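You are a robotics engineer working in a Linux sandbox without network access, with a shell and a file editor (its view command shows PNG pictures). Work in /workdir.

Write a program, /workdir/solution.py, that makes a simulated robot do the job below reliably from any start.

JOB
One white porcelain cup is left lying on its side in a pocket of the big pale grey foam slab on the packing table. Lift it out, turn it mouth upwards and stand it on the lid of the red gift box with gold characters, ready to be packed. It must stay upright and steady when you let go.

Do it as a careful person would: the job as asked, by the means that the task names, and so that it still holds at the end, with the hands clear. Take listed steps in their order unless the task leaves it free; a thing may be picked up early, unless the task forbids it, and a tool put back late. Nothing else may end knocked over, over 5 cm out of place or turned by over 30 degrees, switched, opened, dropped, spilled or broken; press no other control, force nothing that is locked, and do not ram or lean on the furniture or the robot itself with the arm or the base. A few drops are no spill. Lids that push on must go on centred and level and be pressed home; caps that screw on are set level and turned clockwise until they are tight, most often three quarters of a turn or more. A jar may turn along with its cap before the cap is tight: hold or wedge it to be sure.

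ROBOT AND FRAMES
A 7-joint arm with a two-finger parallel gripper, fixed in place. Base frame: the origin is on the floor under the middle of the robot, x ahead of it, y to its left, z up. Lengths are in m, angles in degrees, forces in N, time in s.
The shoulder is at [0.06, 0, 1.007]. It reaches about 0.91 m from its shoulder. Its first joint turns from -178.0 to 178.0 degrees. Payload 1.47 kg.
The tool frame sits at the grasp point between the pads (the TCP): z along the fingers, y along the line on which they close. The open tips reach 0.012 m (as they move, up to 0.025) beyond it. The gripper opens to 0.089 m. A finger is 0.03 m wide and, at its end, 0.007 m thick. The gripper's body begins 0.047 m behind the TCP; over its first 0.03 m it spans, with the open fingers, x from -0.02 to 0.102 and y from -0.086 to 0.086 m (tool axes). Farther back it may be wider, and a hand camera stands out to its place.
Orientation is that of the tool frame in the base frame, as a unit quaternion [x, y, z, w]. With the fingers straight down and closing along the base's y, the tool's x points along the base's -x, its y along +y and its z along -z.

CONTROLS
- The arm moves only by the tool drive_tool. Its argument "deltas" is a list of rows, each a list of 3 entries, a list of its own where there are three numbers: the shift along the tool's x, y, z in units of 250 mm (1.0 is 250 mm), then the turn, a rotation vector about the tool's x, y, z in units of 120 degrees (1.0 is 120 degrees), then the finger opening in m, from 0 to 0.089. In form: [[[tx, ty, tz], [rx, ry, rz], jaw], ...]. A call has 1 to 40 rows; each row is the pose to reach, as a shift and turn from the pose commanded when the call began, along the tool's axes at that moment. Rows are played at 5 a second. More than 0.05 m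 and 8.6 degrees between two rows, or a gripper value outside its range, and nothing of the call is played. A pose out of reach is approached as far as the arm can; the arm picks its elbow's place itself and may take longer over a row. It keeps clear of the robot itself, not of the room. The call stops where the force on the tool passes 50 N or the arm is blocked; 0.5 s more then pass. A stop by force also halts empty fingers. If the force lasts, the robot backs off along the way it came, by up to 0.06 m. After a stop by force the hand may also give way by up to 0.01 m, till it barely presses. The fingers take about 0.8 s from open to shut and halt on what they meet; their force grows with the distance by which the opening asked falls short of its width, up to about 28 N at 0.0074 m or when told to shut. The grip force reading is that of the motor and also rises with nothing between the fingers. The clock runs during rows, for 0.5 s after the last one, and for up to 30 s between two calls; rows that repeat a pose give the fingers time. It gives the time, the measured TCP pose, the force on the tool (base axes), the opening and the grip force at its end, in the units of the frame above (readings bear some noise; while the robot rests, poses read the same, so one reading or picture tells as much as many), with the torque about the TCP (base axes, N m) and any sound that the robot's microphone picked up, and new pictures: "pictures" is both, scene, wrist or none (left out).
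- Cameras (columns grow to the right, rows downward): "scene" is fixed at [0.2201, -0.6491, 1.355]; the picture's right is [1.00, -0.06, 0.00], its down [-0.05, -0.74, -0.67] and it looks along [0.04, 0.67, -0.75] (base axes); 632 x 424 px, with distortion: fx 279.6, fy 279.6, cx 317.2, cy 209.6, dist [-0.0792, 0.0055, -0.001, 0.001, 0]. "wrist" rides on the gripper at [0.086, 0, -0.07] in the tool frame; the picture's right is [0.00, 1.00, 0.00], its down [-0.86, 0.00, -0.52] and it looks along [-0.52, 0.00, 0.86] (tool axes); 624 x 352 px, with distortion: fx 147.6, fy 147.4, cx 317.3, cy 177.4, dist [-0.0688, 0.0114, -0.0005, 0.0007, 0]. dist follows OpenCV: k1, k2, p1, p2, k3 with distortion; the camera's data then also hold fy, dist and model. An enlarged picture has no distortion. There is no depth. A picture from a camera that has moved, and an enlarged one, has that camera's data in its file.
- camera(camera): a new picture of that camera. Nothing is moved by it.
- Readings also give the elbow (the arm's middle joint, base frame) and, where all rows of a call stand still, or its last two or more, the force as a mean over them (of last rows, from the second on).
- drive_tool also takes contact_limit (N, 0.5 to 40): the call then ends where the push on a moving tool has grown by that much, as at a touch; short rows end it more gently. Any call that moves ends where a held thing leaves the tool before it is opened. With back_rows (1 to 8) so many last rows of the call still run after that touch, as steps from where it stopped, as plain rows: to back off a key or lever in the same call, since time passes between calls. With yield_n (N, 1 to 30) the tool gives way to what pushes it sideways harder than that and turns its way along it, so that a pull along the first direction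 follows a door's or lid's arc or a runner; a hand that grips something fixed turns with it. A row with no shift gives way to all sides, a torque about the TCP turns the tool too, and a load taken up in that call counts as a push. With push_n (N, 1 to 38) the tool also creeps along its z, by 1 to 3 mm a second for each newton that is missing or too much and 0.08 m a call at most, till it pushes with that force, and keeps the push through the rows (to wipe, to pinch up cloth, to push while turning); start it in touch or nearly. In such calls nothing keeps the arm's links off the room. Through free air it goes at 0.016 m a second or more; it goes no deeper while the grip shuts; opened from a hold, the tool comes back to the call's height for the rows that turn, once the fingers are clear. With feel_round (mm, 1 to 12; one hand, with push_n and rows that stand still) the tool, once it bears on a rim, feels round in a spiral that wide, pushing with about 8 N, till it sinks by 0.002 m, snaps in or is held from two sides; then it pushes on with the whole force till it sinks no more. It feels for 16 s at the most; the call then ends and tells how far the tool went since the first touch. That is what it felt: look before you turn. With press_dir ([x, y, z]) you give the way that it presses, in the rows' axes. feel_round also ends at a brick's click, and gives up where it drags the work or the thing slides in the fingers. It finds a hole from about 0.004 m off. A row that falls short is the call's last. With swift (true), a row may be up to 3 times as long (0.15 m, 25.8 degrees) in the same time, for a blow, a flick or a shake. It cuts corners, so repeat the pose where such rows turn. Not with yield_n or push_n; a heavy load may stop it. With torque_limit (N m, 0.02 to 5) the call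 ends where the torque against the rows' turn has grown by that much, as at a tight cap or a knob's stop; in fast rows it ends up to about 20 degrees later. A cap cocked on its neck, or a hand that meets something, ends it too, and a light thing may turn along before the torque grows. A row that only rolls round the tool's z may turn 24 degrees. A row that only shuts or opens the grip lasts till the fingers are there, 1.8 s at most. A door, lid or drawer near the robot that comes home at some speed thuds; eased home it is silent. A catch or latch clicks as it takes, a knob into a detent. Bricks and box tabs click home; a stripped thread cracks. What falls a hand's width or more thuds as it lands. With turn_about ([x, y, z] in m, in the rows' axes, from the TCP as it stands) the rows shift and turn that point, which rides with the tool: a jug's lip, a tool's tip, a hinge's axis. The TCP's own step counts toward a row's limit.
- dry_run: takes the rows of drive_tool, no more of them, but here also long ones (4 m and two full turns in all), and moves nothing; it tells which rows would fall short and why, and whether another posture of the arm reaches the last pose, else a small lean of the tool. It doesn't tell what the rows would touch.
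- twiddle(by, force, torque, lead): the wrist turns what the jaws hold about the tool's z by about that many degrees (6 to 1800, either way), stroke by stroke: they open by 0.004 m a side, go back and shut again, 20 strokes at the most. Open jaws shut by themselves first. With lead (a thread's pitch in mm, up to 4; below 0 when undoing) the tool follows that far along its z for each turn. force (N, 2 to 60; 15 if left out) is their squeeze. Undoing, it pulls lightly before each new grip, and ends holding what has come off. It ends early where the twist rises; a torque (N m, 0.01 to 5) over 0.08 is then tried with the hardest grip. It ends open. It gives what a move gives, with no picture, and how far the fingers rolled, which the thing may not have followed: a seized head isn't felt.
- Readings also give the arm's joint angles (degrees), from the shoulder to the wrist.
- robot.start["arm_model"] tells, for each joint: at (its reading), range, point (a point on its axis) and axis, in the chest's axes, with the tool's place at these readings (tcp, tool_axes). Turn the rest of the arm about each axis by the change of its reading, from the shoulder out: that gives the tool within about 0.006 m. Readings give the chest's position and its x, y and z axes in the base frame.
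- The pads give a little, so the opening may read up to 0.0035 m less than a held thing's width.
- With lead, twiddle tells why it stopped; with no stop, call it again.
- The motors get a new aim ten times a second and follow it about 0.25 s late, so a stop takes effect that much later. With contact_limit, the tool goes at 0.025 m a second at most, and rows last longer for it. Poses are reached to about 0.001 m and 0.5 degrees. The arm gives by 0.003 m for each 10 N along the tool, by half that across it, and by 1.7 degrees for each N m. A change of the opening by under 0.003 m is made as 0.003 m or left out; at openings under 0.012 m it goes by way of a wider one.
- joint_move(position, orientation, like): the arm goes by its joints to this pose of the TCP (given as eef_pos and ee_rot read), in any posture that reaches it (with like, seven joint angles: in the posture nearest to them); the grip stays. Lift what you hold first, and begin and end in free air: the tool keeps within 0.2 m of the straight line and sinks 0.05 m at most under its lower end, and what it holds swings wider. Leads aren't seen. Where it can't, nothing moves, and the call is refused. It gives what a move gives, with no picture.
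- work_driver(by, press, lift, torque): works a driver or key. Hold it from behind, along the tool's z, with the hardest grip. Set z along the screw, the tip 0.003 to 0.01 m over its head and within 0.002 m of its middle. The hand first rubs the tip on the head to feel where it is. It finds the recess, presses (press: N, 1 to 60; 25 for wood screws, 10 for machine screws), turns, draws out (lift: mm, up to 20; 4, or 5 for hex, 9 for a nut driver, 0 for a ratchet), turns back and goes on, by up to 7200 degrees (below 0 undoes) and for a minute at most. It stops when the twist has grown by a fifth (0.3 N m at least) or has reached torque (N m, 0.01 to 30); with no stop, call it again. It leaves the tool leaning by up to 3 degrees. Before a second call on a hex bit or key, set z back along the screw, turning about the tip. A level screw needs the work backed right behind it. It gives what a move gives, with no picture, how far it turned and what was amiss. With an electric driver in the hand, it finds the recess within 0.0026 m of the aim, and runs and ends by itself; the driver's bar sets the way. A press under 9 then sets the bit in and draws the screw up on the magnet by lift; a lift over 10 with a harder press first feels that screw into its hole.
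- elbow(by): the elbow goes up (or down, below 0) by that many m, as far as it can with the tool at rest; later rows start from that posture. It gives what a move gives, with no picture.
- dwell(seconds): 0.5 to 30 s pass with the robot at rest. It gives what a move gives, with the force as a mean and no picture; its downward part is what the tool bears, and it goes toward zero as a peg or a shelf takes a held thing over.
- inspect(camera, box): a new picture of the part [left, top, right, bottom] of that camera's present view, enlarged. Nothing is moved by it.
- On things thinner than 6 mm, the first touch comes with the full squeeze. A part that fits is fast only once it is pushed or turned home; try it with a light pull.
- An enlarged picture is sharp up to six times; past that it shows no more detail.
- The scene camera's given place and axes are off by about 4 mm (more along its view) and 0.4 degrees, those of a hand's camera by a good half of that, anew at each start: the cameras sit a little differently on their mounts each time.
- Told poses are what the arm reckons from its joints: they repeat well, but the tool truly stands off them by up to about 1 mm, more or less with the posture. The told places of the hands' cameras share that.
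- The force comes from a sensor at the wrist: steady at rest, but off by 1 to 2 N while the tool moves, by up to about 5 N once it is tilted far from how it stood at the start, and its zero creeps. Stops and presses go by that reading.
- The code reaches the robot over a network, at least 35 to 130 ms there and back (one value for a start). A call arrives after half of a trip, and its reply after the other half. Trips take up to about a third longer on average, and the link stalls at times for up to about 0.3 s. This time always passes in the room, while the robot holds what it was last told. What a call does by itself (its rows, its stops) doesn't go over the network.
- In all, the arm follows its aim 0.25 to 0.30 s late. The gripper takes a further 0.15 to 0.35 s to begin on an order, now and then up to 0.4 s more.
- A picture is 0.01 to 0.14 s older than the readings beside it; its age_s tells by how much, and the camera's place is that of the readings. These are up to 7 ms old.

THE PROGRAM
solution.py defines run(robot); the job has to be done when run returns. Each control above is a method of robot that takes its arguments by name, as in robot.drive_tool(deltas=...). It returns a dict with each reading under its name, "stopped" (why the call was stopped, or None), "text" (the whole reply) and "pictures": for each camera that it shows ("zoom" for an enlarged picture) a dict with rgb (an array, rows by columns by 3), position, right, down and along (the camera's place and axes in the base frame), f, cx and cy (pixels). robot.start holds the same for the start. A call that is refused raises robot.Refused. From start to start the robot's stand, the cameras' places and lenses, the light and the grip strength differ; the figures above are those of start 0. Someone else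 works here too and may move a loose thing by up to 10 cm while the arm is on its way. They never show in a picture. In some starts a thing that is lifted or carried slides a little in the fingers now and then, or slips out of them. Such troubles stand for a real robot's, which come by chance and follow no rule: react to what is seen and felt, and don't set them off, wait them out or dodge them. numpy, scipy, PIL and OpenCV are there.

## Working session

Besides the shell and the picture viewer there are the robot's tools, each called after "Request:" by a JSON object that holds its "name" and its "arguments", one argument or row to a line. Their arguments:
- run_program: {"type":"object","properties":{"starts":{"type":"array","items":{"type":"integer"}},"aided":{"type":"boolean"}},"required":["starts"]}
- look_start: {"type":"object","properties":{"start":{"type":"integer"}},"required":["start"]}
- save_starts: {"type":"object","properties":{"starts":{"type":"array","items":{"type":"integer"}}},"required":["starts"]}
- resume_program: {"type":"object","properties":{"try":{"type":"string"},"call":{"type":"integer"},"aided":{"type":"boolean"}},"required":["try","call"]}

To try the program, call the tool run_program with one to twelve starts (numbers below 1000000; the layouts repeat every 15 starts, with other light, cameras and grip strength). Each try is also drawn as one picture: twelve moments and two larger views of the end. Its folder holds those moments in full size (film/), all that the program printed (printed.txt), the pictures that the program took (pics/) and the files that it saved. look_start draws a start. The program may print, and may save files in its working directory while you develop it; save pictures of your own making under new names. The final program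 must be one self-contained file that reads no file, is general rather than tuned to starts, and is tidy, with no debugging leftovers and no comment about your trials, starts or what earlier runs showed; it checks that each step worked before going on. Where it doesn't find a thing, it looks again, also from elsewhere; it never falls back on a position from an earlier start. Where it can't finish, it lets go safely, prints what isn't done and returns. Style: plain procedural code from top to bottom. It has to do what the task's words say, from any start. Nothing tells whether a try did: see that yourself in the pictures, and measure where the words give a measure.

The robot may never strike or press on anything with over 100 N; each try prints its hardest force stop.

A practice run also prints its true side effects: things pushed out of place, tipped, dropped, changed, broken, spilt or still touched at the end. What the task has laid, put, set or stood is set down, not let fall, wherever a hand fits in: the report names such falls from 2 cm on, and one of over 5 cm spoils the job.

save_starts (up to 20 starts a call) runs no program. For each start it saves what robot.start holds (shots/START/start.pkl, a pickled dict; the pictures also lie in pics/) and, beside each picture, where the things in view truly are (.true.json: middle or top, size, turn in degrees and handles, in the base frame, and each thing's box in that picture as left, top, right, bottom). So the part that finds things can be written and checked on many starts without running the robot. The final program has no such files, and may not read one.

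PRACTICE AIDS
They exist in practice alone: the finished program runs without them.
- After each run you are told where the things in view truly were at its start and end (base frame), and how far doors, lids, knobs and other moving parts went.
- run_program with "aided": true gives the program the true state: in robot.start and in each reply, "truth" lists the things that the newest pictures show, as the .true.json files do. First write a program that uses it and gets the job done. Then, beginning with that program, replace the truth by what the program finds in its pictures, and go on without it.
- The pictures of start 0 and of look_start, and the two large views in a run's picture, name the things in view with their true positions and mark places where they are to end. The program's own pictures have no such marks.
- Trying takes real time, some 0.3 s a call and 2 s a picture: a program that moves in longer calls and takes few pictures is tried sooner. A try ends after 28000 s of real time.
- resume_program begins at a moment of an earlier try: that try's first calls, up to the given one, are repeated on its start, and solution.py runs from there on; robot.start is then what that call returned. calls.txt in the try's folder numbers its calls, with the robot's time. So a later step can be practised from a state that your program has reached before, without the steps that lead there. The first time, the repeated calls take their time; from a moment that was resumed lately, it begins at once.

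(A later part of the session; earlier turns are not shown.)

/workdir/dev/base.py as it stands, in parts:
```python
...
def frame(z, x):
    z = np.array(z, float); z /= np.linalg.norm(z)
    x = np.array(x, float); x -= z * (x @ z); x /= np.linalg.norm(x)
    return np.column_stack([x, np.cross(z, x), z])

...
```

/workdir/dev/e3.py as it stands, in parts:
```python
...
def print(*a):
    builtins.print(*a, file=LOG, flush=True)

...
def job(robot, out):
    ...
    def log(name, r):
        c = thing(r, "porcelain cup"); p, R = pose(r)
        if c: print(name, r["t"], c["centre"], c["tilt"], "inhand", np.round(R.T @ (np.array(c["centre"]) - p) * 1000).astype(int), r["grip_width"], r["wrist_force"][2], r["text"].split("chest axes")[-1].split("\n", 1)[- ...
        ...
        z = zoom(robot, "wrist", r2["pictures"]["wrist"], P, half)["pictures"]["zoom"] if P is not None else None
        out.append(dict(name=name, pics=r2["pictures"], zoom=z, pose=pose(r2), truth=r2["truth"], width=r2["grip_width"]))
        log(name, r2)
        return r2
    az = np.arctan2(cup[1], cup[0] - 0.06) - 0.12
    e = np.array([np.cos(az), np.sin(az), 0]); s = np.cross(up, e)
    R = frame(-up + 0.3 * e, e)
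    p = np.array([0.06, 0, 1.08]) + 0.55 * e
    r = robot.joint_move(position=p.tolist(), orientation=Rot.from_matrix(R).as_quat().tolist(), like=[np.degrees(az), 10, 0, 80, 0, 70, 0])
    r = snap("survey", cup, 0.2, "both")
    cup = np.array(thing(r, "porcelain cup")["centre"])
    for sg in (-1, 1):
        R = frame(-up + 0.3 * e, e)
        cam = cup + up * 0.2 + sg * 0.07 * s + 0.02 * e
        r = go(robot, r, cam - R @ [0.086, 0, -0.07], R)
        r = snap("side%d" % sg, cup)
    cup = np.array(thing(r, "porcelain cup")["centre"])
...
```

View /workdir/pics/e3b.png

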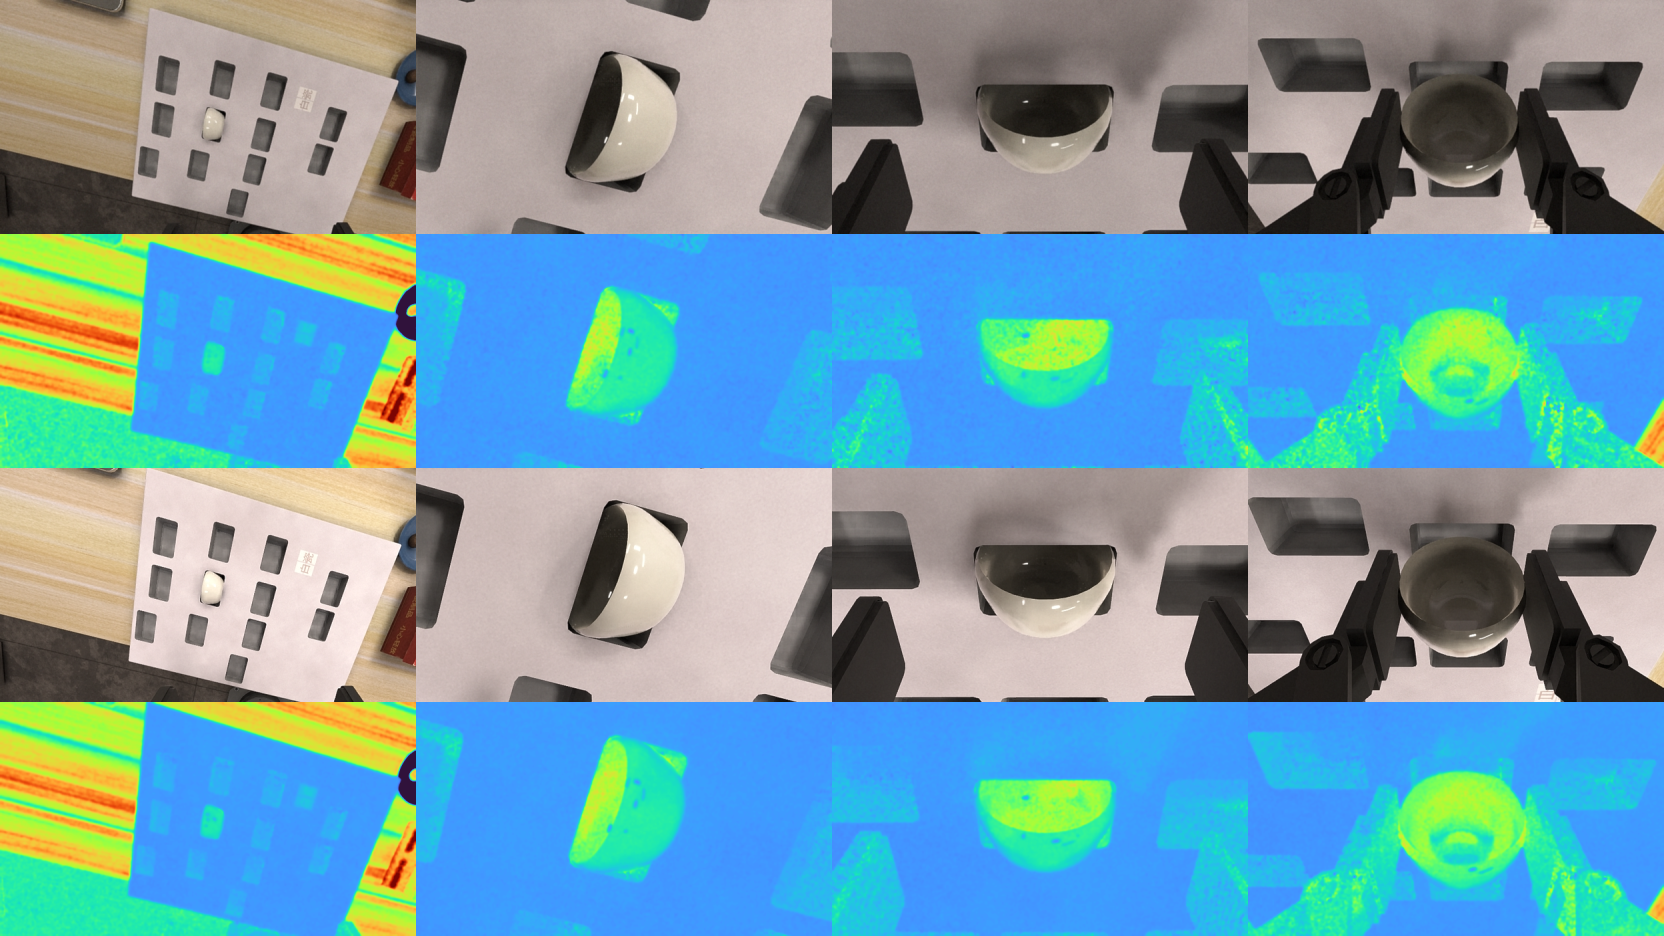

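```bash
cd /workdir; cat > dev/p0_head.py <<'EOF'
"""Take the porcelain cup out of the foam slab and stand it on the red gift box.

The pocket leaves only the upper half of the cup free, so the fingertips rest on
the foam and pinch it across the rim from above. The hand then swings up to
nearly level, which turns the mouth upwards, and lowers the cup until it touches
the lid. Lengths are in m, angles in degrees, forces in N.
"""
import cv2
import numpy as np
from scipy.optimize import least_squares
from scipy.spatial import ConvexHull
from scipy.spatial.transform import Rotation

UP = np.array([0.0, 0.0, 1.0])

# The cup's outside as (height above its middle, radius), from foot to rim.
CUP_PROFILE = np.array([
    (-16.5, 13.0), (-15.5, 16.0), (-13.5, 19.0), (-10.5, 21.6), (-6.5, 24.0),
    (-1.5, 26.0), (4.5, 27.4), (10.5, 28.0), (14.0, 27.8), (16.5, 27.3)]) / 1000
POCKET_AREA = 0.062 * 0.040
SLAB_AREA = 0.33 * 0.44
BOX_SIZE = np.array([0.20, 0.15, 0.10])
BENCH_HEIGHT = 0.8          # rough working height, only to aim the first look

CAMERA_IN_TOOL = np.array([0.086, 0.0, -0.07])
EOF
cat > dev/p1_see.py <<'EOF'


# ---------------------------------------------------------------- cameras

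def unit(vector):
    return vector / np.linalg.norm(vector, axis=-1, keepdims=True)


def camera_axes(pic):
    return np.array([pic["right"], pic["down"], pic["along"]], float)


def lens(pic):
    matrix = np.array([[pic["f"], 0, pic["cx"]], [0, pic.get("fy", pic["f"]), pic["cy"]], [0, 0, 1]])
    return matrix, np.array(pic.get("dist", np.zeros(5)), float)


def project(pic, points):
    """Pixels of points in the base frame."""
    local = (np.atleast_2d(points) - pic["position"]) @ camera_axes(pic).T
    local[:, 2] = np.maximum(local[:, 2], 1e-3)
    if "dist" not in pic:
        return local[:, :2] / local[:, 2:] * pic["f"] + [pic["cx"], pic["cy"]]
    return cv2.projectPoints(local, np.zeros(3), np.zeros(3), *lens(pic))[0][:, 0]


def rays(pic, pixels):
    """Directions in the base frame along which these pixels look."""
    until = (cv2.TERM_CRITERIA_COUNT, 30, 0)
    pixels = np.asarray(pixels, float).reshape(-1, 1, 2)
    flat = cv2.undistortPointsIter(pixels, *lens(pic), None, None, until)[:, 0]
    return unit(np.column_stack([flat, np.ones(len(flat))]) @ camera_axes(pic))


def on_level(pic, pixels, height):
    """Where these pixels lie on a level plane, as x and y."""
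    ray = rays(pic, pixels)
    reach = (pic["position"][2] - height) / np.maximum(-ray[:, 2:], 0.05)
    return pic["position"][:2] + reach * ray[:, :2]


def area(polygon):
    return cv2.contourArea(np.float32(polygon))


def inside(polygon, point):
    """How far a point is inside a polygon; below zero outside it."""
    return cv2.pointPolygonTest(np.float32(polygon), (float(point[0]), float(point[1])), True)


def colours(pic, blur):
    """Logarithmic brightness, redness and yellowness of each pixel."""
    logs = np.log(cv2.GaussianBlur(pic["rgb"].astype(np.float32), (0, 0), blur) + 12)
    return np.dstack([logs.mean(axis=2), logs[..., 0] - logs[..., 1], logs[..., 1] - logs[..., 2]])


# ---------------------------------------------------------------- the foam slab

def slab_in(pic, height):
    """The pale patch with the most pocket-sized holes, as pixels and its tint, or None."""
    pale = cv2.GaussianBlur(pic["rgb"], (0, 0), 0.8).min(axis=2)
    found = []
    for level in range(70, 250, 10):
        contours, tree = cv2.findContours(np.uint8(pale > level), cv2.RETR_CCOMP, cv2.CHAIN_APPROX_SIMPLE)
        for index, outer in enumerate(contours):
            if tree[0, index, 3] >= 0 or cv2.contourArea(outer) < 1000:
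                continue
            if not 0.25 < area(on_level(pic, cv2.convexHull(outer), height)) / SLAB_AREA < 2.2:
                continue
            pockets = []
            for child in np.flatnonzero(tree[0, :, 3] == index):
                hole = np.float32(on_level(pic, contours[child], height))
                middle, sides, _ = cv2.minAreaRect(hole)
                if 0.4 < area(hole) / POCKET_AREA < 2.2 and area(hole) > 0.7 * sides[0] * sides[1]:
                    pockets.append([*middle, height])
            if len(pockets) >= 4:
                found.append((len(pockets), level, cv2.convexHull(outer), np.array(pockets)))
    if not found:
        return None
    most = max(item[0] for item in found)
    good = [item for item in found if item[0] >= most - 1]
    _, level, outline, pockets = good[len(good) // 2]
    top = cv2.fillConvexPoly(np.zeros(pale.shape, np.uint8), outline, 1).astype(bool) & (pale > level)
    return {"outline": outline, "pockets": project(pic, pockets),
            "tint": np.median(colours(pic, 1.0)[top], axis=0)[1:]}


def measure_slab(pair, height):
    """The slab's top, from the height at which its pockets coincide in two pictures."""
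    seen = [slab_in(pic, height) for pic in pair]
    if None in seen:
        return None
    heights = height + np.arange(-0.15, 0.15, 0.001)
    matches = []
    for level in heights:
        first, second = (on_level(pic, item["pockets"], level) for pic, item in zip(pair, seen))
        gaps = np.linalg.norm(first[:, None] - second[None], axis=2).min(axis=1)
        matches.append(np.exp(-(gaps / 0.004) ** 2).sum())
    if max(matches) < 3:
        return None
    top = heights[np.argmax(matches)]
    outline = on_level(pair[0], seen[0]["outline"], top)
    return {"middle": np.append(cv2.minAreaRect(np.float32(outline))[0], top),
            "outline": outline, "tint": seen[0]["tint"]}


# ---------------------------------------------------------------- the gift box

def red_patches(pic, height):
    """Outlines (pixels) of the big red patches, each with its share of gold."""
    _, redness, yellowness = np.moveaxis(colours(pic, 0.7), 2, 0)
    red = cv2.morphologyEx(np.uint8((redness > 0.55) & (yellowness < 0.3)), cv2.MORPH_OPEN, np.ones((2, 2)))
    red = cv2.morphologyEx(red, cv2.MORPH_CLOSE, np.ones((5, 5)))
    patches = []
    for contour in cv2.findContours(red, cv2.RETR_EXTERNAL, cv2.CHAIN_APPROX_NONE)[0]:
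        if cv2.contourArea(contour) < 150 or rays(pic, contour)[:, 2].max() > -0.12:
            continue
        filled = cv2.drawContours(np.zeros_like(red), [contour], 0, 1, cv2.FILLED).astype(bool)
        flat = on_level(pic, contour, height)
        patches.append({"pixels": contour[:, 0], "area": area(flat), "middle": flat.mean(axis=0),
                        "gold": np.mean(yellowness[filled] > 0.3)})
    return patches


def box_corners(box):
    """The eight corners of a box given as x, y, z of the lid's middle and its turn."""
    signs = np.array([(x, y, z) for z in (0, -2) for x, y in ((-1, -1), (1, -1), (1, 1), (-1, 1))])
    return box[:3] + Rotation.from_euler("z", box[3], degrees=True).apply(signs * BOX_SIZE / 2)


def outline_gaps(box, outlines, height):
    """How far the seen outline points lie outside the box's silhouette."""
    gaps = []
    for eye, points in outlines:
        sight = box_corners(box) - eye
        shadow = eye[:2] + sight[:, :2] * (height - eye[2]) / np.minimum(sight[:, 2:], -0.01)
        sides = ConvexHull(shadow).equations
        gaps.append((points @ sides[:, :2].T + sides[:, 2]).max(axis=1))
    return np.concatenate(gaps)


def fit_box(pics, known=None):
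    """The box that fits the red outlines, or None. A known box lends its height."""
    height = BENCH_HEIGHT if known is None else known[2]
    patches = [red_patches(pic, height) for pic in pics]
    if known is None:
        lids = [item for some in patches for item in some if item["area"] > 0.012 and item["gold"] > 0.01]
        if not lids:
            return None
        near = max(lids, key=lambda item: len(item["pixels"]))["middle"]
    else:
        near = known[:2]
    outlines = []
    for pic, some in zip(pics, patches):
        pixels = [item["pixels"] for item in some if np.linalg.norm(item["middle"] - near) < 0.25]
        if pixels:
            pixels = np.vstack(pixels)
            pixels = pixels[free_view(pic, pixels)]
            outlines.append((pic["position"], on_level(pic, pixels[::3], height)))
    outlines = [item for item in outlines if len(item[1]) >= 20]
    if len(outlines) < (2 if known is None else 1):
        return None

    def misfit(box):
        gaps = outline_gaps(box, outlines, height) / 0.003
        gaps = np.where(gaps < 0, np.arctan(gaps), np.arcsinh(gaps))
        return np.append(gaps, (box[2] - height) / (0.1 if known is None else 0.0002))

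    middle = np.vstack([points for _, points in outlines]).mean(axis=0)
    guesses = [[*middle, height, turn] for turn in range(0, 180, 30)] + ([] if known is None else [known])
    box = min((least_squares(misfit, guess, x_scale=[0.01, 0.01, 0.01, 5], max_nfev=40) for guess in guesses),
              key=lambda result: result.cost).x
    gaps = outline_gaps(box, outlines, height)
    return box if np.mean(np.abs(gaps) < 0.006) > 0.4 and np.mean(gaps > 0.015) < 0.1 else None


def free_view(pic, pixels):
    """Which pixels are off the picture's border and off the robot's own hand."""
    rows, columns = pic["rgb"].shape[:2]
    free = np.all((pixels > 3) & (pixels < [columns - 4, rows - 4]), axis=1)
    if pic.get("on_hand"):
        right, down, along = (rays(pic, pixels) @ camera_axes(pic).T).T
        free &= (down < 0.62 * along) & ((down < -0.12 * along) | (np.abs(right) > 0.35 * along + 0.9 * down))
    return free


# ---------------------------------------------------------------- the cup

def cream_spots(pair, tint, height):
    """Places where two pictures agree on a cup-sized cream spot, likeliest first."""
    spots = []
    for pic in pair:
        brightness, redness, yellowness = np.moveaxis(colours(pic, 1.5) - [0, *tint], 2, 0)
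        cream = (yellowness > 0.06) & (yellowness < 0.2) & (redness < 0.02) & (redness > -0.08)
        cream &= brightness > np.percentile(brightness, 90) - 0.8
        metre = pic["f"] / (pic["position"][2] - height)
        disc = cv2.getStructuringElement(cv2.MORPH_ELLIPSE, (int(0.014 * metre) | 1,) * 2)
        cream = cv2.morphologyEx(np.uint8(cream), cv2.MORPH_CLOSE, np.ones((5, 5)))
        cream = cv2.morphologyEx(cream, cv2.MORPH_OPEN, disc)
        spots.append([])
        for contour in cv2.findContours(cream, cv2.RETR_EXTERNAL, cv2.CHAIN_APPROX_SIMPLE)[0]:
            flat = np.float32(on_level(pic, contour, height))
            middle, radius = cv2.minEnclosingCircle(flat)
            if 0.013 < radius < 0.045:
                spots[-1].append((unit(np.append(middle, height) - pic["position"]), area(flat)))
    places = []
    eyes = np.array([pic["position"] for pic in pair])
    for first, first_area in spots[0]:
        for second, second_area in spots[1]:
            reach = np.linalg.lstsq(np.column_stack([first, -second]), eyes[1] - eyes[0], rcond=None)[0]
            ends = eyes + reach[:, None] * [first, second]
            if np.linalg.norm(ends[0] - ends[1]) < 0.012 and abs(ends[0, 2] - height) < 0.1:
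                places.append((min(first_area, second_area), ends.mean(axis=0)))
    return [place for _, place in sorted(places, key=lambda item: -item[0])]


def edge_distances(pic, point):
    """For twelve edge directions, each pixel's distance to such an edge, in m at the point."""
    channels = colours(pic, 1.6) * np.float32([1, 2, 3])
    dx, dy = (cv2.Sobel(channels, cv2.CV_32F, *order, scale=1 / 8) for order in ((1, 0), (0, 1)))
    xx, xy, yy = (dx * dx).sum(axis=2), (dx * dy).sum(axis=2), (dy * dy).sum(axis=2)
    angle = 0.5 * np.arctan2(2 * xy, xx - yy)
    strength = 1e4 * np.sqrt(np.hypot(2 * xy, xx - yy))
    low = max(100.0, 2.5 * np.median(strength))
    edges = cv2.Canny(np.int16(strength * np.cos(angle)), np.int16(strength * np.sin(angle)),
                      low, 2 * low, L2gradient=True) > 0
    pixel = (point - pic["position"]) @ pic["along"] / pic["f"]
    maps = [cv2.distanceTransform(np.uint8(~(edges & (np.cos(2 * angle - step * np.pi / 6) > 0.75))), cv2.DIST_L2, 3)
            for step in range(12)]
    return {**pic, "gaps": np.array(maps) * np.float32(pixel), "pixel": pixel}


def cup_edges(view, centre, axis, floor):
    """Evenly spaced points on the cup's silhouette and near rim, with pixels and normals."""
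    first = unit(np.cross(axis, np.eye(3)[np.argmin(np.abs(axis))]))
    turn = np.linspace(0, 2 * np.pi, 60, endpoint=False)[:, None]
    ring = np.cos(turn) * first + np.sin(turn) * np.cross(axis, first)
    surface = centre + CUP_PROFILE[:, :1, None] * axis + CUP_PROFILE[:, 1:, None] * ring
    rim, surface = surface[-1], surface.reshape(-1, 3)
    hull = surface[cv2.convexHull(np.float32(project(view, surface)), returnPoints=False)[:, 0]]
    hull = np.vstack([hull, hull[:1]])
    way = np.append(0, np.cumsum(np.linalg.norm(np.diff(project(view, hull), axis=0), axis=1)))
    marks = np.arange(0, way[-1], 0.003 / view["pixel"])
    line = np.column_stack([np.interp(marks, way, column) for column in hull.T])
    points, steps = line, project(view, np.roll(line, -1, axis=0)) - project(view, np.roll(line, 1, axis=0))
    sight = unit(view["position"] - rim)
    near = (sight @ axis > 0.05) & ((sight * ring).sum(axis=1) > 0.15)
    rim_steps = project(view, np.roll(rim, -1, axis=0)) - project(view, np.roll(rim, 1, axis=0))
    points, steps = np.vstack([points, rim[near]]), np.vstack([steps, rim_steps[near]])
    shown = points[:, 2] > floor
    return points[shown], project(view, points[shown]), unit(steps[shown] @ [[0, -1], [1, 0]])


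def edge_gaps(view, pixels, normals):
    """Distances from pixels (..., n, 2) to the nearest edge across their normals (n, 2)."""
    steps = np.round(np.arctan2(normals[:, 1], normals[:, 0]) * 12 / np.pi).astype(int) % 12
    _, rows, columns = view["gaps"].shape
    pixels = np.clip(pixels + 0.5, 0, [columns - 1, rows - 1]).astype(np.int32)
    return view["gaps"][steps, pixels[..., 1], pixels[..., 0]]


def refine_cup(views, centre, axis, floor):
    """Pull a cup pose onto the edges; also gives each edge point's support, 0 to 1."""
    for reach in (0.004, 0.003, 0.002, 0.002, 0.0012, 0.0012, 0.001):
        slopes, offsets = [np.diag([0.2, 0.2, 0.2, 0.005, 0.005, 0.005])], [np.zeros(6)]
        for view in views:
            points, pixels, normals = cup_edges(view, centre, axis, floor)
            across = np.linspace(-reach, reach, 21)[:, None]
            gaps = edge_gaps(view, pixels + across[..., None] / view["pixel"] * normals, normals)
            best = np.argmin(gaps + 0.25 * np.abs(across), axis=0)
            offset = across[best, 0]
            weight = (gaps[best, np.arange(len(best))] < 0.0005) / (1 + (2 * offset / reach) ** 2)
            outward = normals @ camera_axes(view)[:2]
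            sight = points - view["position"]
            outward -= np.outer((outward * sight).sum(axis=1) / (sight @ view["along"]), view["along"])
            slopes.append(weight[:, None] * np.hstack([outward, np.cross(points - centre, outward)]))
            offsets.append(weight * offset)
        change = np.linalg.lstsq(np.vstack(slopes), np.concatenate(offsets), rcond=None)[0]
        centre, axis = centre + change[:3], Rotation.from_rotvec(change[3:]).apply(axis)
    gaps = [edge_gaps(view, *cup_edges(view, centre, axis, floor)[1:]) for view in views]
    return centre, axis, np.exp(-(np.concatenate(gaps) / 0.0009) ** 2)


def fit_cup(pics, centre, axis=None, floor=0.0):
    """The cup near this place (and axis, foot to mouth) in enlarged pictures, or None.

    What lies below the height `floor` counts as hidden.
    """
    views = [edge_distances(pic, centre) for pic in pics]
    count = np.arange(260)
    rise = 1 - (count + 0.5) / 130
    axes = np.column_stack([np.sqrt(1 - rise ** 2) * np.cos(2.4 * count), np.sqrt(1 - rise ** 2) * np.sin(2.4 * count), rise])
    if axis is not None:
        axes = np.vstack([axis, axes[axes @ axis > np.cos(np.radians(40))]])
    places = centre + 0.003 * np.mgrid[-4:5, -4:5, -6:4].reshape(3, -1).T
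    shifts = [(project(view, places) - project(view, centre))[:, None] for view in views]
    guesses = []
    for guess in axes:
        score = np.zeros(len(places))
        for view, shift in zip(views, shifts):
            _, pixels, normals = cup_edges(view, centre, guess, floor)
            score += (np.exp(-(edge_gaps(view, pixels + shift, normals) / 0.002) ** 2) - 0.45).sum(axis=1)
        guesses.append((score.max(), places[score.argmax()], guess))
    guesses.sort(key=lambda item: -item[0])
    fits = [refine_cup(views, place, guess, floor) for _, place, guess in guesses[:12]]
    centre, axis, support = max(fits, key=lambda item: (item[2] - 0.35).sum())
    if len(support) < 20 * len(views) or support.mean() < MIN_SUPPORT:
        return None
    return {"centre": centre, "axis": axis, "support": support.mean()}
EOF
cat > dev/t_common.py <<'EOF'
import pickle, glob, json, time, sys
exec(open('/workdir/dev/p0_head.py').read() + open('/workdir/dev/p1_see.py').read())
MIN_SUPPORT = 0.0
def tr(x, n):
    t = [t for t in x if t['name'] == n]
    return t[0] if t else None
def draw(pic, cup, floor=0.0, edges=False, size=None):
    v = edge_distances(pic, cup['centre']); im = pic['rgb'].copy()
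    if edges: im[v['gaps'].min(0) == 0] = (0, 120, 255)
    for p in cup_edges(v, cup['centre'], cup['axis'], floor)[1]:
        cv2.circle(im, tuple(np.int32(p * 16)), 20, (255, 0, 0), -1, cv2.LINE_AA, 4)
    return im
def ang(a): return round(float(np.degrees(np.arccos(a[2]))), 1), round(float(np.degrees(np.arctan2(a[1], a[0]))), 1)
EOF
cat > dev/t1.py <<'EOF'
exec(open('/workdir/dev/t_common.py').read())
rng = np.random.default_rng(0); ims = []
for d in sorted(glob.glob('/workdir/runs/005*'))[:5]:
    o = {x['name']: x for x in pickle.load(open(d + '/e.pkl', 'rb'))}
    line = d[-8:]
    for names, floor, ax in ((('side-1', 'side1'), 0.807, None), (('pre',), 0.807, unit(np.array([1, 1, .2]))), (('lifted',), 0, unit(np.array([1, 1, .2]))), (('over',), 0, UP), (('end',), 0, UP)):
        t = tr(o[names[0]]['truth'], 'porcelain cup'); c = np.array(t['centre'])
        t0 = time.time(); pics = [o[n]['zoom'] for n in names]
        f = fit_cup(pics, c + rng.uniform(-.005, .005, 3) + [0, 0, .004], ax, floor)
        line += ' | %s %s/%d %.2f %.1fs' % (np.round((f['centre'] - c) * 1000).astype(int), ang(f['axis']), t['tilt'], f['support'], time.time() - t0)
        if len(ims) < 6: ims += [draw(p, f, floor, True)[:, 137:487][:350] for p in pics]
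    print(line)
cv2.imwrite('/workdir/pics/t1.png', np.vstack([np.hstack([cv2.resize(i,(450,450)) for i in ims[k:k+3]]) for k in (0,3)])[:, :, ::-1])
EOF
python3 dev/t1.py
```

```text
_start10 | [ 3 -2 -2] (85.8, 45.5)/84 0.92 1.5s | [ 3  2 -1] (85.1, 45.3)/84 0.94 0.3s | [ 1  1 -3] (85.7, 45.2)/85 0.80 0.3s | [ 4 -3  1] (0.9, -69.9)/1 0.61 0.3s | [ 4 -1  2] (1.8, 2.8)/0 0.76 0.3s
_start11 | [ 3 -4  2] (86.2, 45.2)/84 0.90 1.6s | [2 0 0] (86.8, 45.4)/84 0.91 0.2s | [ 1  0 -1] (73.7, 46.1)/85 0.67 0.2s | [ 0 -2  3] (1.4, -75.1)/1 0.64 0.2s | [-1  0  4] (2.1, -24.4)/0 0.81 0.2s
_start12 | [-1 -2 -1] (86.2, 45.5)/84 0.89 1.0s | [ 1 -1 -1] (86.1, 45.5)/84 0.93 0.1s | [-9 -6 -9] (87.4, 40.8)/85 0.59 0.2s | [ 1 -3 -1] (1.1, -30.8)/1 0.62 0.2s | [-1 -1  2] (3.7, -76.5)/0 0.78 0.2s
_start13 | [-2  0  1] (86.1, 45.7)/84 0.88 1.2s | [-5 -5 -4] (88.1, 45.7)/84 0.83 0.2s | [-3 -2 -1] (83.7, 45.3)/85 0.84 0.2s | [ 1 -3 -1] (20.3, 127.4)/1 0.58 0.2s | [ 1 -2 -6] (17.3, 132.4)/0 0.64 0.2s
_start14 | [ 0  2 -1] (85.5, 45.3)/84 0.89 1.0s | [-1  3  2] (85.0, 45.3)/84 0.88 0.2s | [-5  0 -3] (84.2, 46.2)/86 0.82 0.2s | [ 4  1 -3] (1.1, -45.1)/1 0.63 0.2s | [1 4 0] (4.4, -50.2)/0 0.75 0.2s
```

View /workdir/pics/t1.png

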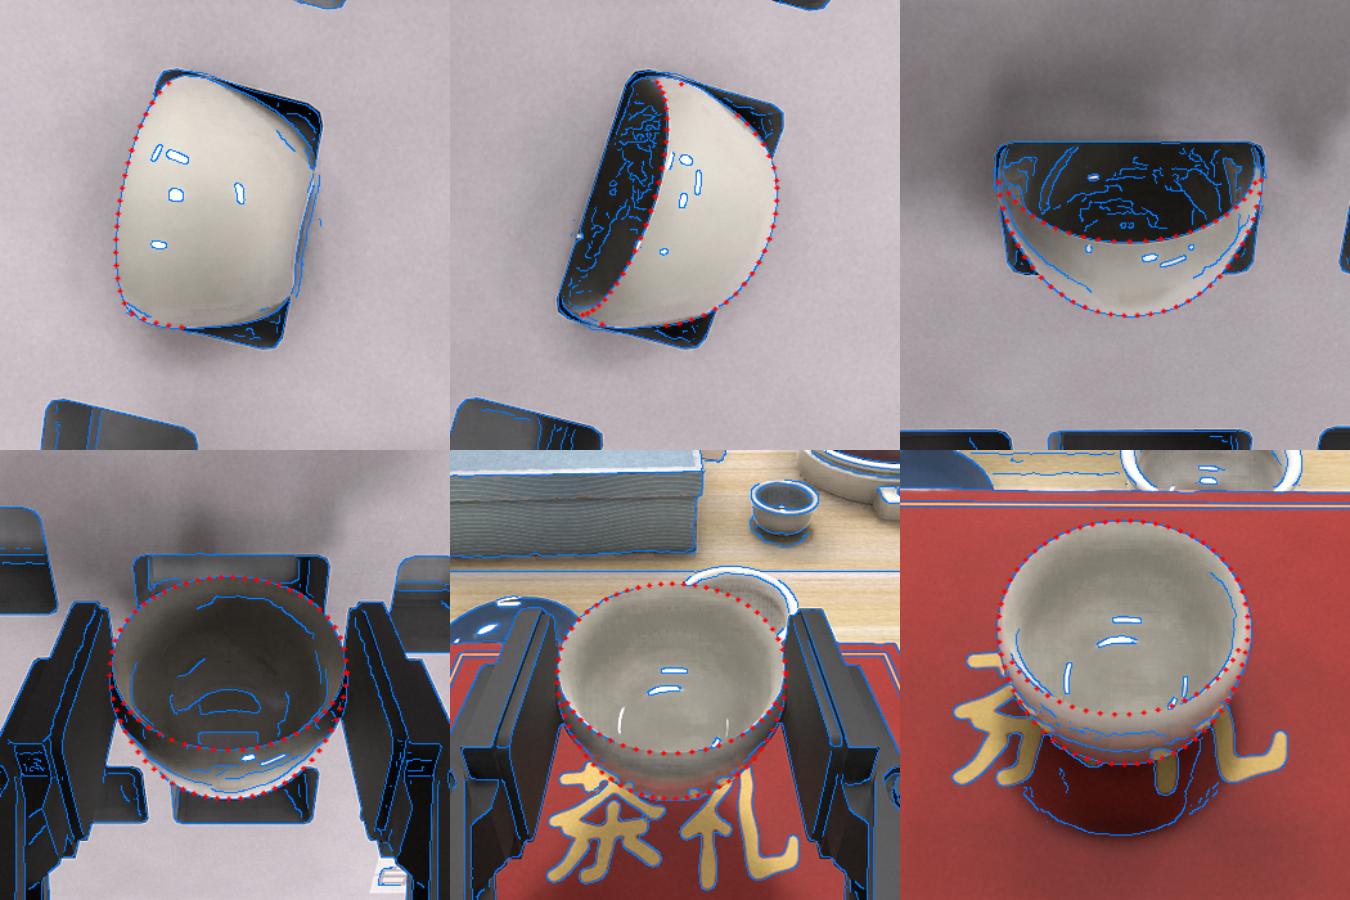

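```bash
cd /workdir; sed -i 's/low = max(100.0, 2.5 \* np.median(strength))/low = max(50.0, 1.6 * np.median(strength))/' dev/p1_see.py; cat > dev/t2.py <<'EOF'
exec(open('/workdir/dev/t_common.py').read())
A = unit(np.array([1, 1, 0.])); sets = []
def axis_of(t): return A * np.sin(np.radians(t)) + UP * np.cos(np.radians(t))
for d in sorted(glob.glob('/workdir/runs/005*')):
    o = {x['name']: x for x in pickle.load(open(d + '/e.pkl', 'rb'))}
    for names, floor in ((('side-1', 'side1'), 0.805), (('lifted',), 0), (('turned',), 0), (('end',), 0)):
        t = tr(o[names[0]]['truth'], 'porcelain cup'); c = np.array(t['centre'])
        ax = axis_of(t['tilt']) if t['tilt'] > 50 else UP
        sets.append([[edge_distances(o[n]['zoom'], c) for n in names], c, ax, floor, ax, c])
        for v in sets[-1][0]: v['gaps'] = v['gaps'].astype(np.float16)
o = pickle.load(open('/workdir/runs/002_start4/e1.pkl', 'rb')); c = np.array([.685, -.224, .803])
for k in range(6): sets.append([[edge_distances(o[i][2], c) for i in (0, 1)], c, axis_of(84), .805, axis_of(84), c])
for k in range(6): sets.append([[edge_distances(o[i][2], c) for i in (2,)], c, axis_of(84), .805, axis_of(84), c])
def support(s):
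    g = np.concatenate([edge_gaps(v, *cup_edges(v, s[1], s[2], s[3])[1:]) for v in s[0]]).astype(float)
    return np.exp(-(g / 0.0007) ** 2).mean()
from scipy.optimize import minimize
def polish(s):
    e1 = unit(np.cross(s[4], [1, -1, 0.3])); e2 = np.cross(s[4], e1)
    def f(x):
        return -support([s[0], s[1] + x[:3] * .001, unit(s[4] + 0.01 * (x[3] * e1 + x[4] * e2)), s[3]]) + 0.02 * (x[3] ** 2 + x[4] ** 2)
    x = minimize(f, np.zeros(5), method='Nelder-Mead', options=dict(initial_simplex=np.vstack([np.zeros(5), np.eye(5)]), maxfev=120)).x
    s[1] = s[1] + x[:3] * .001; s[2] = unit(s[4] + 0.01 * (x[3] * e1 + x[4] * e2))
for s in sets:
    G = np.mgrid[-2:3, -2:3, -2:3].reshape(3, -1).T * .002
    s[1] = s[1] + G[np.argmax([support([s[0], s[1] + g, s[2], s[3]]) for g in G])]
for it in range(4):
    for s in sets: polish(s)
    for k in range(len(CUP_PROFILE)):
        r0 = CUP_PROFILE[k, 1]; ds = np.arange(-4, 5) * .0003; sc = []
        for dd in ds:
            CUP_PROFILE[k, 1] = r0 + dd; sc.append(np.mean([support(s) for s in sets]) - 2 * abs(dd))
        CUP_PROFILE[k, 1] = r0 + ds[np.argmax(sc)]
    print(np.round(CUP_PROFILE[:, 1] * 1000, 1), round(max(sc), 3), flush=True)
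print([np.round(np.mean([(s[1] - s[5]) * 1000 for s in sets[k:40:4]], 0), 1) for k in range(4)])
ims = [draw(sets[k][0][0], dict(centre=sets[k][1], axis=sets[k][2]), sets[k][3], True)[:, 137:487][:350] for k in (40, 46, 5, 6, 7, 14)]
cv2.imwrite('/workdir/pics/t1.png', np.vstack([np.hstack([cv2.resize(i,(450,450)) for i in ims[k:k+3]]) for k in (0,3)])[:, :, ::-1])
EOF
time python3 dev/t2.py
```

```text
[13.  16.  19.  21.6 24.  26.  27.4 28.9 27.8 27.3] 0.768
[13.  16.  19.  21.6 24.  26.  27.4 28.9 27.8 27.3] 0.793
[13.  16.  19.  21.6 24.  26.  27.4 28.9 27.8 27.3] 0.793
[13.  16.  19.  21.6 24.  26.  27.4 28.9 27.8 27.3] 0.798
[array([ 1.4, -0.2,  0.6]), array([-0.7,  0.1, -1.3]), array([ 2.5, -0.1, -0.8]), array([ 1. , -0.2,  0.3])]
real	0m30.399s
user	0m29.736s
sys	0m0.880s
```

View /workdir/pics/t1.png

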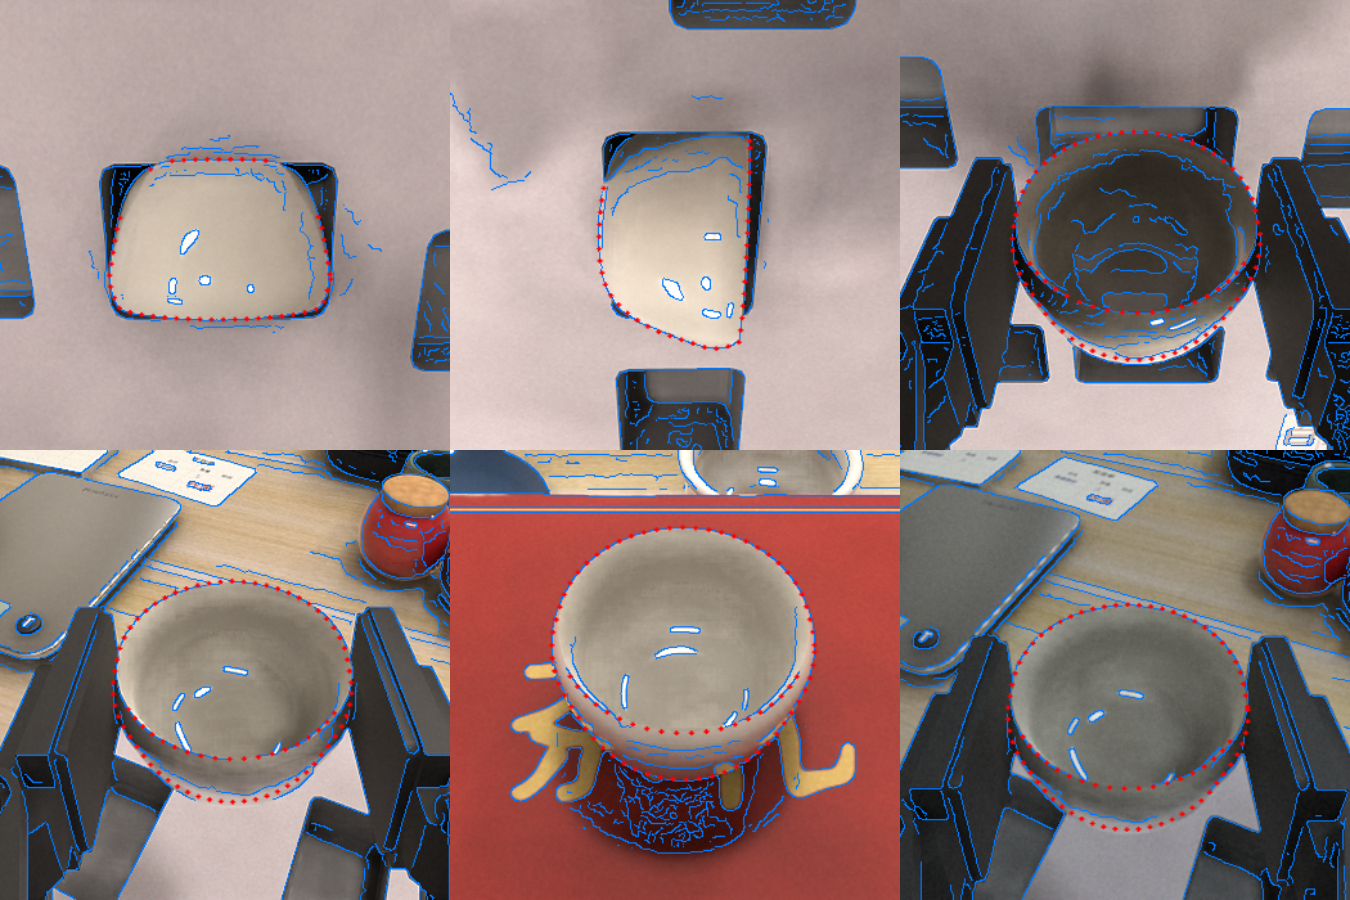

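```bash
cd /workdir; python3 - <<'EOF'
s=open('dev/p0_head.py').read()
a=s.index('    (-16.5, 13.0)'); b=s.index('POCKET_AREA')
s=s[:a]+'''    (-16.5, 12.6), (-15.5, 15.5), (-13.5, 18.4), (-10.5, 20.9), (-6.5, 23.3),
    (-1.5, 25.2), (4.5, 26.9), (10.5, 28.0), (14.0, 27.4), (16.5, 26.4)]) / 1000
'''+s[b:]
open('dev/p0_head.py','w').write(s)
s=open('dev/t2.py').read()
s=s.replace("for k in range(len(CUP_PROFILE)):","for k in (0,1,2,3,4,5,6,8,9):").replace("- 2 * abs(dd)","- 0.5 * abs(dd)").replace("range(4):\n    for s","range(7):\n    for s")
open('dev/t2.py','w').write(s)
EOF
python3 dev/t2.py | tail -4
```

```text
[12.9 15.5 18.4 20.9 23.3 25.2 26.9 28.  27.4 26.4] 0.781
[12.9 15.5 18.4 20.9 23.3 25.2 26.9 28.  27.4 26.4] 0.78
[12.9 15.5 18.4 21.2 23.3 25.2 26.9 28.  27.4 26.4] 0.781
[array([ 1.6, -0.2,  2.1]), array([1.2, 2. , 1.7]), array([0.3, 0.8, 1.9]), array([-1. ,  1.9,  4.2])]
```

```bash
cd /workdir; python3 - <<'EOF'
s=open('dev/p0_head.py').read()
a=s.index('    (-16.5, 12.6)'); b=s.index('POCKET_AREA')
s=s[:a]+'''    (-16.5, 12.9), (-15.5, 15.8), (-13.5, 18.7), (-10.5, 21.4), (-6.5, 23.7),
    (-1.5, 25.6), (4.5, 27.2), (10.5, 28.4), (14.0, 27.7), (16.5, 26.9)]) / 1000
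'''+s[b:]
open('dev/p0_head.py','w').write(s)
s=open('dev/p1_see.py').read()
a=s.index('def fit_cup')
s=s[:a]+'''def fit_cup(pics, centre, axis=None, floor=0.0):
    """The cup near this place in enlarged pictures, or None.

    The axis points from foot to mouth; if one is given, poses near it are
    preferred. What lies below the height `floor` counts as hidden.
    """
    views = [edge_distances(pic, centre) for pic in pics]
    count = np.arange(300)
    axes = Rotation.from_euler("yz", np.column_stack([np.arccos(1 - (count + 0.5) / 150), 2.4 * count])).apply(UP)
    if axis is not None:
        axes = np.vstack([axis, axes[axes @ axis > np.cos(np.radians(45))]])

    def doubt(place, direction):
        if axis is None:
            return 0.0
        return 100 * (1 - direction @ axis) + np.sum((place - centre) ** 2, axis=-1) / 0.005 ** 2

    places = centre + 0.003 * np.mgrid[-4:5, -4:5, -6:5].reshape(3, -1).T
    shifts = [(project(view, places) - project(view, centre))[:, None] for view in views]
    guesses = []
    for direction in axes:
        score = np.zeros(len(places)) - doubt(places, direction)
        for view, shift in zip(views, shifts):
            _, pixels, normals = cup_edges(view, centre, direction, floor)
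            score += (np.exp(-(edge_gaps(view, pixels + shift, normals) / 0.0015) ** 2) - 0.45).sum(axis=1)
        guesses += [(score[index], places[index], direction) for index in np.argsort(-score)[:3]]
    guesses.sort(key=lambda item: -item[0])
    fits = [refine_cup(views, place, direction, floor) for _, place, direction in guesses[:24]]
    place, direction, support = max(fits, key=lambda item: (item[2] - 0.35).sum() - doubt(*item[:2]))
    if len(support) < 20 * len(views) or support.mean() < MIN_SUPPORT:
        return None
    return {"centre": place, "axis": direction, "support": support.mean()}
'''
open('dev/p1_see.py','w').write(s)
EOF
cat > dev/t1.py <<'EOF'
exec(open('/workdir/dev/t_common.py').read())
rng = np.random.default_rng(0); A = unit(np.array([1, 1, 0.]))
res = {}
for d in sorted(glob.glob('/workdir/runs/00[45]*')):
    o = {x['name']: x for x in pickle.load(open(d + '/e.pkl', 'rb'))}
    for names, floor in ((('side-1', 'side1'), 0.807), (('pre',), 0.807), (('lifted',), 0), (('turned',), 0), (('over',), 0), (('end',), 0)):
        if '004' in d and names[0] in ('over', 'end'): continue
        t = tr(o[names[0]]['truth'], 'porcelain cup'); c = np.array(t['centre'])
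        true = A * np.sin(np.radians(t['tilt'])) + UP * np.cos(np.radians(t['tilt'])) if t['tilt'] > 50 else UP
        pics = [o[n]['zoom'] for n in names]
        for rep in range(2):
            ax = None if len(names) > 1 else unit(true + rng.normal(0, .1, 3))
            f = fit_cup(pics, c + rng.uniform(-.005, .005, 3), ax, floor)
            res.setdefault(names[0], []).append((np.linalg.norm(f['centre'] - c) * 1000, np.degrees(np.arccos(min(1, f['axis'] @ true))), f['support']))
        f = fit_cup(pics, c + pics[0]['right'] * rng.choice([-.06, .06]), ax, floor)
        res.setdefault('  wrong ' + names[0], []).append((0, 0, f['support'] if f else 0))
for k, v in res.items():
    v = np.array(v); print(k, 'pos', np.round(np.percentile(v[:, 0], [50, 90, 100]), 1), 'ang', np.round(np.percentile(v[:, 1], [50, 90, 100]), 1), 'sup', np.round(np.percentile(v[:, 2], [0, 50, 100]), 2))
EOF
time python3 dev/t1.py
```

```text
side-1 pos [3.2 5.1 5.6] ang [2.2 2.5 2.9] sup [0.86 0.91 0.93]
  wrong side-1 pos [0. 0. 0.] ang [0. 0. 0.] sup [0.   0.   0.42]
pre pos [3.4 6.  9.3] ang [ 1.5  2.5 10.1] sup [0.69 0.93 0.96]
  wrong pre pos [0. 0. 0.] ang [0. 0. 0.] sup [0.23 0.3  0.48]
lifted pos [3.2 5.  6.2] ang [0.9 2.  2.2] sup [0.79 0.84 0.87]
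  wrong lifted pos [0. 0. 0.] ang [0. 0. 0.] sup [0.3  0.33 0.39]
turned pos [3.4 4.9 6.5] ang [1.5 2.2 4.4] sup [0.67 0.76 0.85]
  wrong turned pos [0. 0. 0.] ang [0. 0. 0.] sup [0.16 0.28 0.42]
over pos [3.  4.8 5.3] ang [1.  3.  7.1] sup [0.59 0.7  0.74]
  wrong over pos [0. 0. 0.] ang [0. 0. 0.] sup [0.26 0.28 0.32]
end pos [3.5 5.1 5.5] ang [1.  2.4 6.9] sup [0.75 0.87 0.89]
  wrong end pos [0. 0. 0.] ang [0. 0. 0.] sup [0.21 0.23 0.3 ]
real	1m58.286s
user	1m56.303s
sys	0m1.988s
```

```bash
cd /workdir; cat > dev/t3.py <<'EOF'
exec(open('/workdir/dev/t_common.py').read())
for s in sorted(int(p.split('/')[-1]) for p in glob.glob('/workdir/shots/*')):
    d = pickle.load(open(f'/workdir/shots/{s}/start.pkl', 'rb'))
    T = sum((json.load(open(f'/workdir/shots/{s}/pics/000_{c}.true.json'))['things'] for c in ('scene', 'wrist')), [])
    foam = np.array(tr(T, 'porcelain cup')['centre']) - [0.0655, 0.0497, 0]
    line = str(s)
    for c in ('scene', 'wrist'):
        pic = d['pictures'][c]; t0 = time.time(); f = slab_in(pic, 0.8)
        line += ' | none' if f is None else ' | %d %s %.1fs' % (len(f['pockets']), np.round((on_level(pic, f['pockets'], .8).mean(0) - foam[:2]) * 100).astype(int), time.time() - t0)
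    print(line)
for d in sorted(glob.glob('/workdir/runs/005*')):
    o = {x['name']: x for x in pickle.load(open(d + '/e.pkl', 'rb'))}
    for x in o.values(): x['pics']['wrist']['on_hand'] = True
    lid = np.array(tr(o['over']['truth'], 'small gift box lid')['centre']) + [0, 0, .013]
    show = lambda b: 'none' if b is None else '%s %.0f' % (np.round((b[:3] - lid) * 1000).astype(int), (b[3] + 45) % 180 - 90)
    t0 = time.time(); b = fit_box([o['survey']['pics']['wrist'], o['side-1']['pics']['wrist'], o['survey']['pics']['scene']]); t1 = time.time() - t0
    k = np.r_[lid + [.06, .05, .002], 60]
    sl = measure_slab([o['survey']['zoom'], o['side1']['pics']['wrist']], 0.8)
    print(d[-7:], show(b), '%.1fs' % t1, '|', ' | '.join(show(fit_box([o[n]['pics']['wrist']], k)) for n in ('turned', 'over', 'end')), '| slab', None if sl is None else np.round(sl['middle'], 3))
EOF
time python3 dev/t3.py
```

```text
0 | 10 [2 2] 0.0s | 10 [3 2] 0.0s
1 | 10 [3 1] 0.0s | 7 [-2 -1] 0.0s
2 | 11 [4 4] 0.0s | 10 [4 1] 0.0s
3 | 11 [3 3] 0.0s | 9 [5 2] 0.0s
4 | 11 [2 3] 0.0s | 10 [3 1] 0.0s
5 | 7 [-3  3] 0.0s | 7 [ 3 -3] 0.0s
6 | 11 [3 3] 0.0s | 5 [-5 -3] 0.0s
7 | 10 [3 2] 0.0s | 7 [ 4 -3] 0.0s
8 | 11 [3 3] 0.0s | 12 [3 3] 0.0s
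9 | 10 [3 1] 0.0s | 8 [0 1] 0.0s
10 | 10 [3 2] 0.0s | 9 [2 2] 0.0s
11 | 10 [4 2] 0.0s | 8 [-1  0] 0.0s
12 | 11 [3 3] 0.0s | 10 [3 1] 0.0s
13 | 11 [3 3] 0.0s | 10 [3 1] 0.0s
14 | 11 [3 4] 0.0s | 9 [ 3 -1] 0.0sTraceback (most recent call last):
  File "/workdir/dev/t3.py", line 19, in <module>
    print(d[-7:], show(b), '%.1fs' % t1, '|', ' | '.join(show(fit_box([o[n]['pics']['wrist']], k)) for n in ('turned', 'over', 'end')), '| slab', None if sl is None else np.round(sl['middle'], 3))
                                              ~~~~~~~~~~^^^^^^^^^^^^^^^^^^^^^^^^^^^^^^^^^^^^^^^^^^^^^^^^^^^^^^^^^^^^^^^^^^^^^^^^^^^^^^
  File "/workdir/dev/t3.py", line 19, in <genexpr>
    print(d[-7:], show(b), '%.1fs' % t1, '|', ' | '.join(show(fit_box([o[n]['pics']['wrist']], k)) for n in ('turned', 'over', 'end')), '| slab', None if sl is None else np.round(sl['middle'], 3))
                                                              ~~~~~~~^^^^^^^^^^^^^^^^^^^^^^^^^^^^
  File "<string>", line 184, in fit_box
  File "<string>", line 62, in on_level
  File "<string>", line 56, in rays
cv2.error: OpenCV(4.12.0) /io/opencv/modules/calib3d/src/undistort.dispatch.cpp:347: error: (-215:Assertion failed) CV_IS_MAT(_src) && CV_IS_MAT(_dst) && (_src->rows == 1 || _src->cols == 1) && (_dst->rows == 1 || _dst->cols == 1) && _src->cols + _src->rows - 1 == _dst->rows + _dst->cols - 1 && (CV_MAT_TYPE(_src->type) == CV_32FC2 || CV_MAT_TYPE(_src->type) == CV_64FC2) && (CV_MAT_TYPE(_dst->type) == CV_32FC2 || CV_MAT_TYPE(_dst->type) == CV_64FC2) in function 'cvUndistortPointsInternal'


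real	0m2.108s
user	0m2.147s
sys	0m0.263s
```

```bash
cd /workdir; python3 - <<'EOF'
s=open('dev/p1_see.py').read()
s=s.replace('''        if pixels:
            pixels = np.vstack(pixels)
            pixels = pixels[free_view(pic, pixels)]
            outlines.append((pic["position"], on_level(pic, pixels[::3], height)))
    outlines = [item for item in outlines if len(item[1]) >= 20]
''','''        pixels = np.vstack([item[free_view(pic, item)] for item in pixels] + [np.zeros((0, 2))])
        if len(pixels) >= 60:
            outlines.append((pic["position"], on_level(pic, pixels[::3], height)))
''')
open('dev/p1_see.py','w').write(s)
EOF
python3 dev/t3.py | tail -10
```

```text
start10 [ 1 -2 -7] -0 0.4s | none | none | none | slab [ 0.681 -0.253  0.804]
start11 [ 1 -3  0] -0 0.4s | none | none | none | slab [ 0.659 -0.242  0.809]
start12 none 0.3s | none | none | none | slab [ 0.643 -0.237  0.805]
start13 none 0.3s | none | none | none | slab [ 0.66  -0.238  0.807]
start14 [ 0  1 -7] 1 0.3s | none | none | none | slab [ 0.685 -0.256  0.805]
start15 [ 1  0 -1] 1 0.3s | none | none | none | slab [ 0.746 -0.246  0.808]
_start5 [-6 -3 -8] 0 0.3s | none | none | none | slab [ 0.66  -0.237  0.804]
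_start6 [ 4 -3 -6] 1 0.4s | none | none | none | slab [ 0.699 -0.267  0.805]
_start7 [-2 -3  2] 1 0.3s | none | none | none | slab [ 0.622 -0.274  0.81 ]
_start9 [-2 -6 -5] 1 0.4s | none | none | none | slab [ 0.679 -0.254  0.804]
```

```bash
cd /workdir; cat > dev/t4.py <<'EOF'
exec(open('/workdir/dev/t_common.py').read())
ims = []
for d, names in (('005_start12', ('survey', 'side-1', 'S')), ('005_start10', ('turned', 'over', 'end'))):
    o = {x['name']: x for x in pickle.load(open('/workdir/runs/' + d + '/e.pkl', 'rb'))}
    for x in o.values(): x['pics']['wrist']['on_hand'] = True
    for n in names:
        pic = o[n]['pics']['wrist'] if n != 'S' else o['survey']['pics']['scene']
        im = pic['rgb'].copy()
        v, u = np.mgrid[:im.shape[0], :im.shape[1]]; fr = free_view(pic, np.column_stack([u.ravel(), v.ravel()])).reshape(u.shape)
        im[~fr] = im[~fr] * .6 + [0, 0, 90]
        P = red_patches(pic, .85)
        print(n, [(round(p['area'], 3), np.round(p['middle'], 2), round(p['gold'], 3)) for p in P])
        for p in P: im[p['pixels'][:, 1], p['pixels'][:, 0]] = (0, 255, 0)
        ims.append(cv2.resize(im, (624, 352)))
cv2.imwrite('/workdir/pics/t1.png', np.vstack([np.hstack(ims[k:k+3]) for k in (0,3)])[:, :, ::-1])
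EOF
python3 dev/t4.py
```

```text
survey [(0.035, array([ 0.36, -0.6 ]), np.float64(0.024))]
side-1 [(0.023, array([ 0.41, -0.54]), np.float64(0.001))]
S [(0.02, array([ 0.35, -0.61]), np.float64(0.039)), (0.002, array([ 0.86, -0.54]), np.float64(0.003)), (0.002, array([ 1.18, -0.37]), np.float64(0.0))]
turned [(0.003, array([ 0.84, -0.44]), np.float64(0.0)), (0.005, array([ 1.12, -0.31]), np.float64(0.0))]
over [(0.003, array([ 0.33, -0.62]), np.float64(0.045)), (0.001, array([ 0.31, -0.72]), np.float64(0.0)), (0.001, array([ 0.44, -0.59]), np.float64(0.0)), (0.003, array([ 0.76, -0.52]), np.float64(0.0)), (0.005, array([ 0.98, -0.41]), np.float64(0.0))]
end [(0.021, array([ 0.34, -0.62]), np.float64(0.026)), (0.003, array([ 0.76, -0.52]), np.float64(0.0)), (0.005, array([ 0.99, -0.4 ]), np.float64(0.0))]
```

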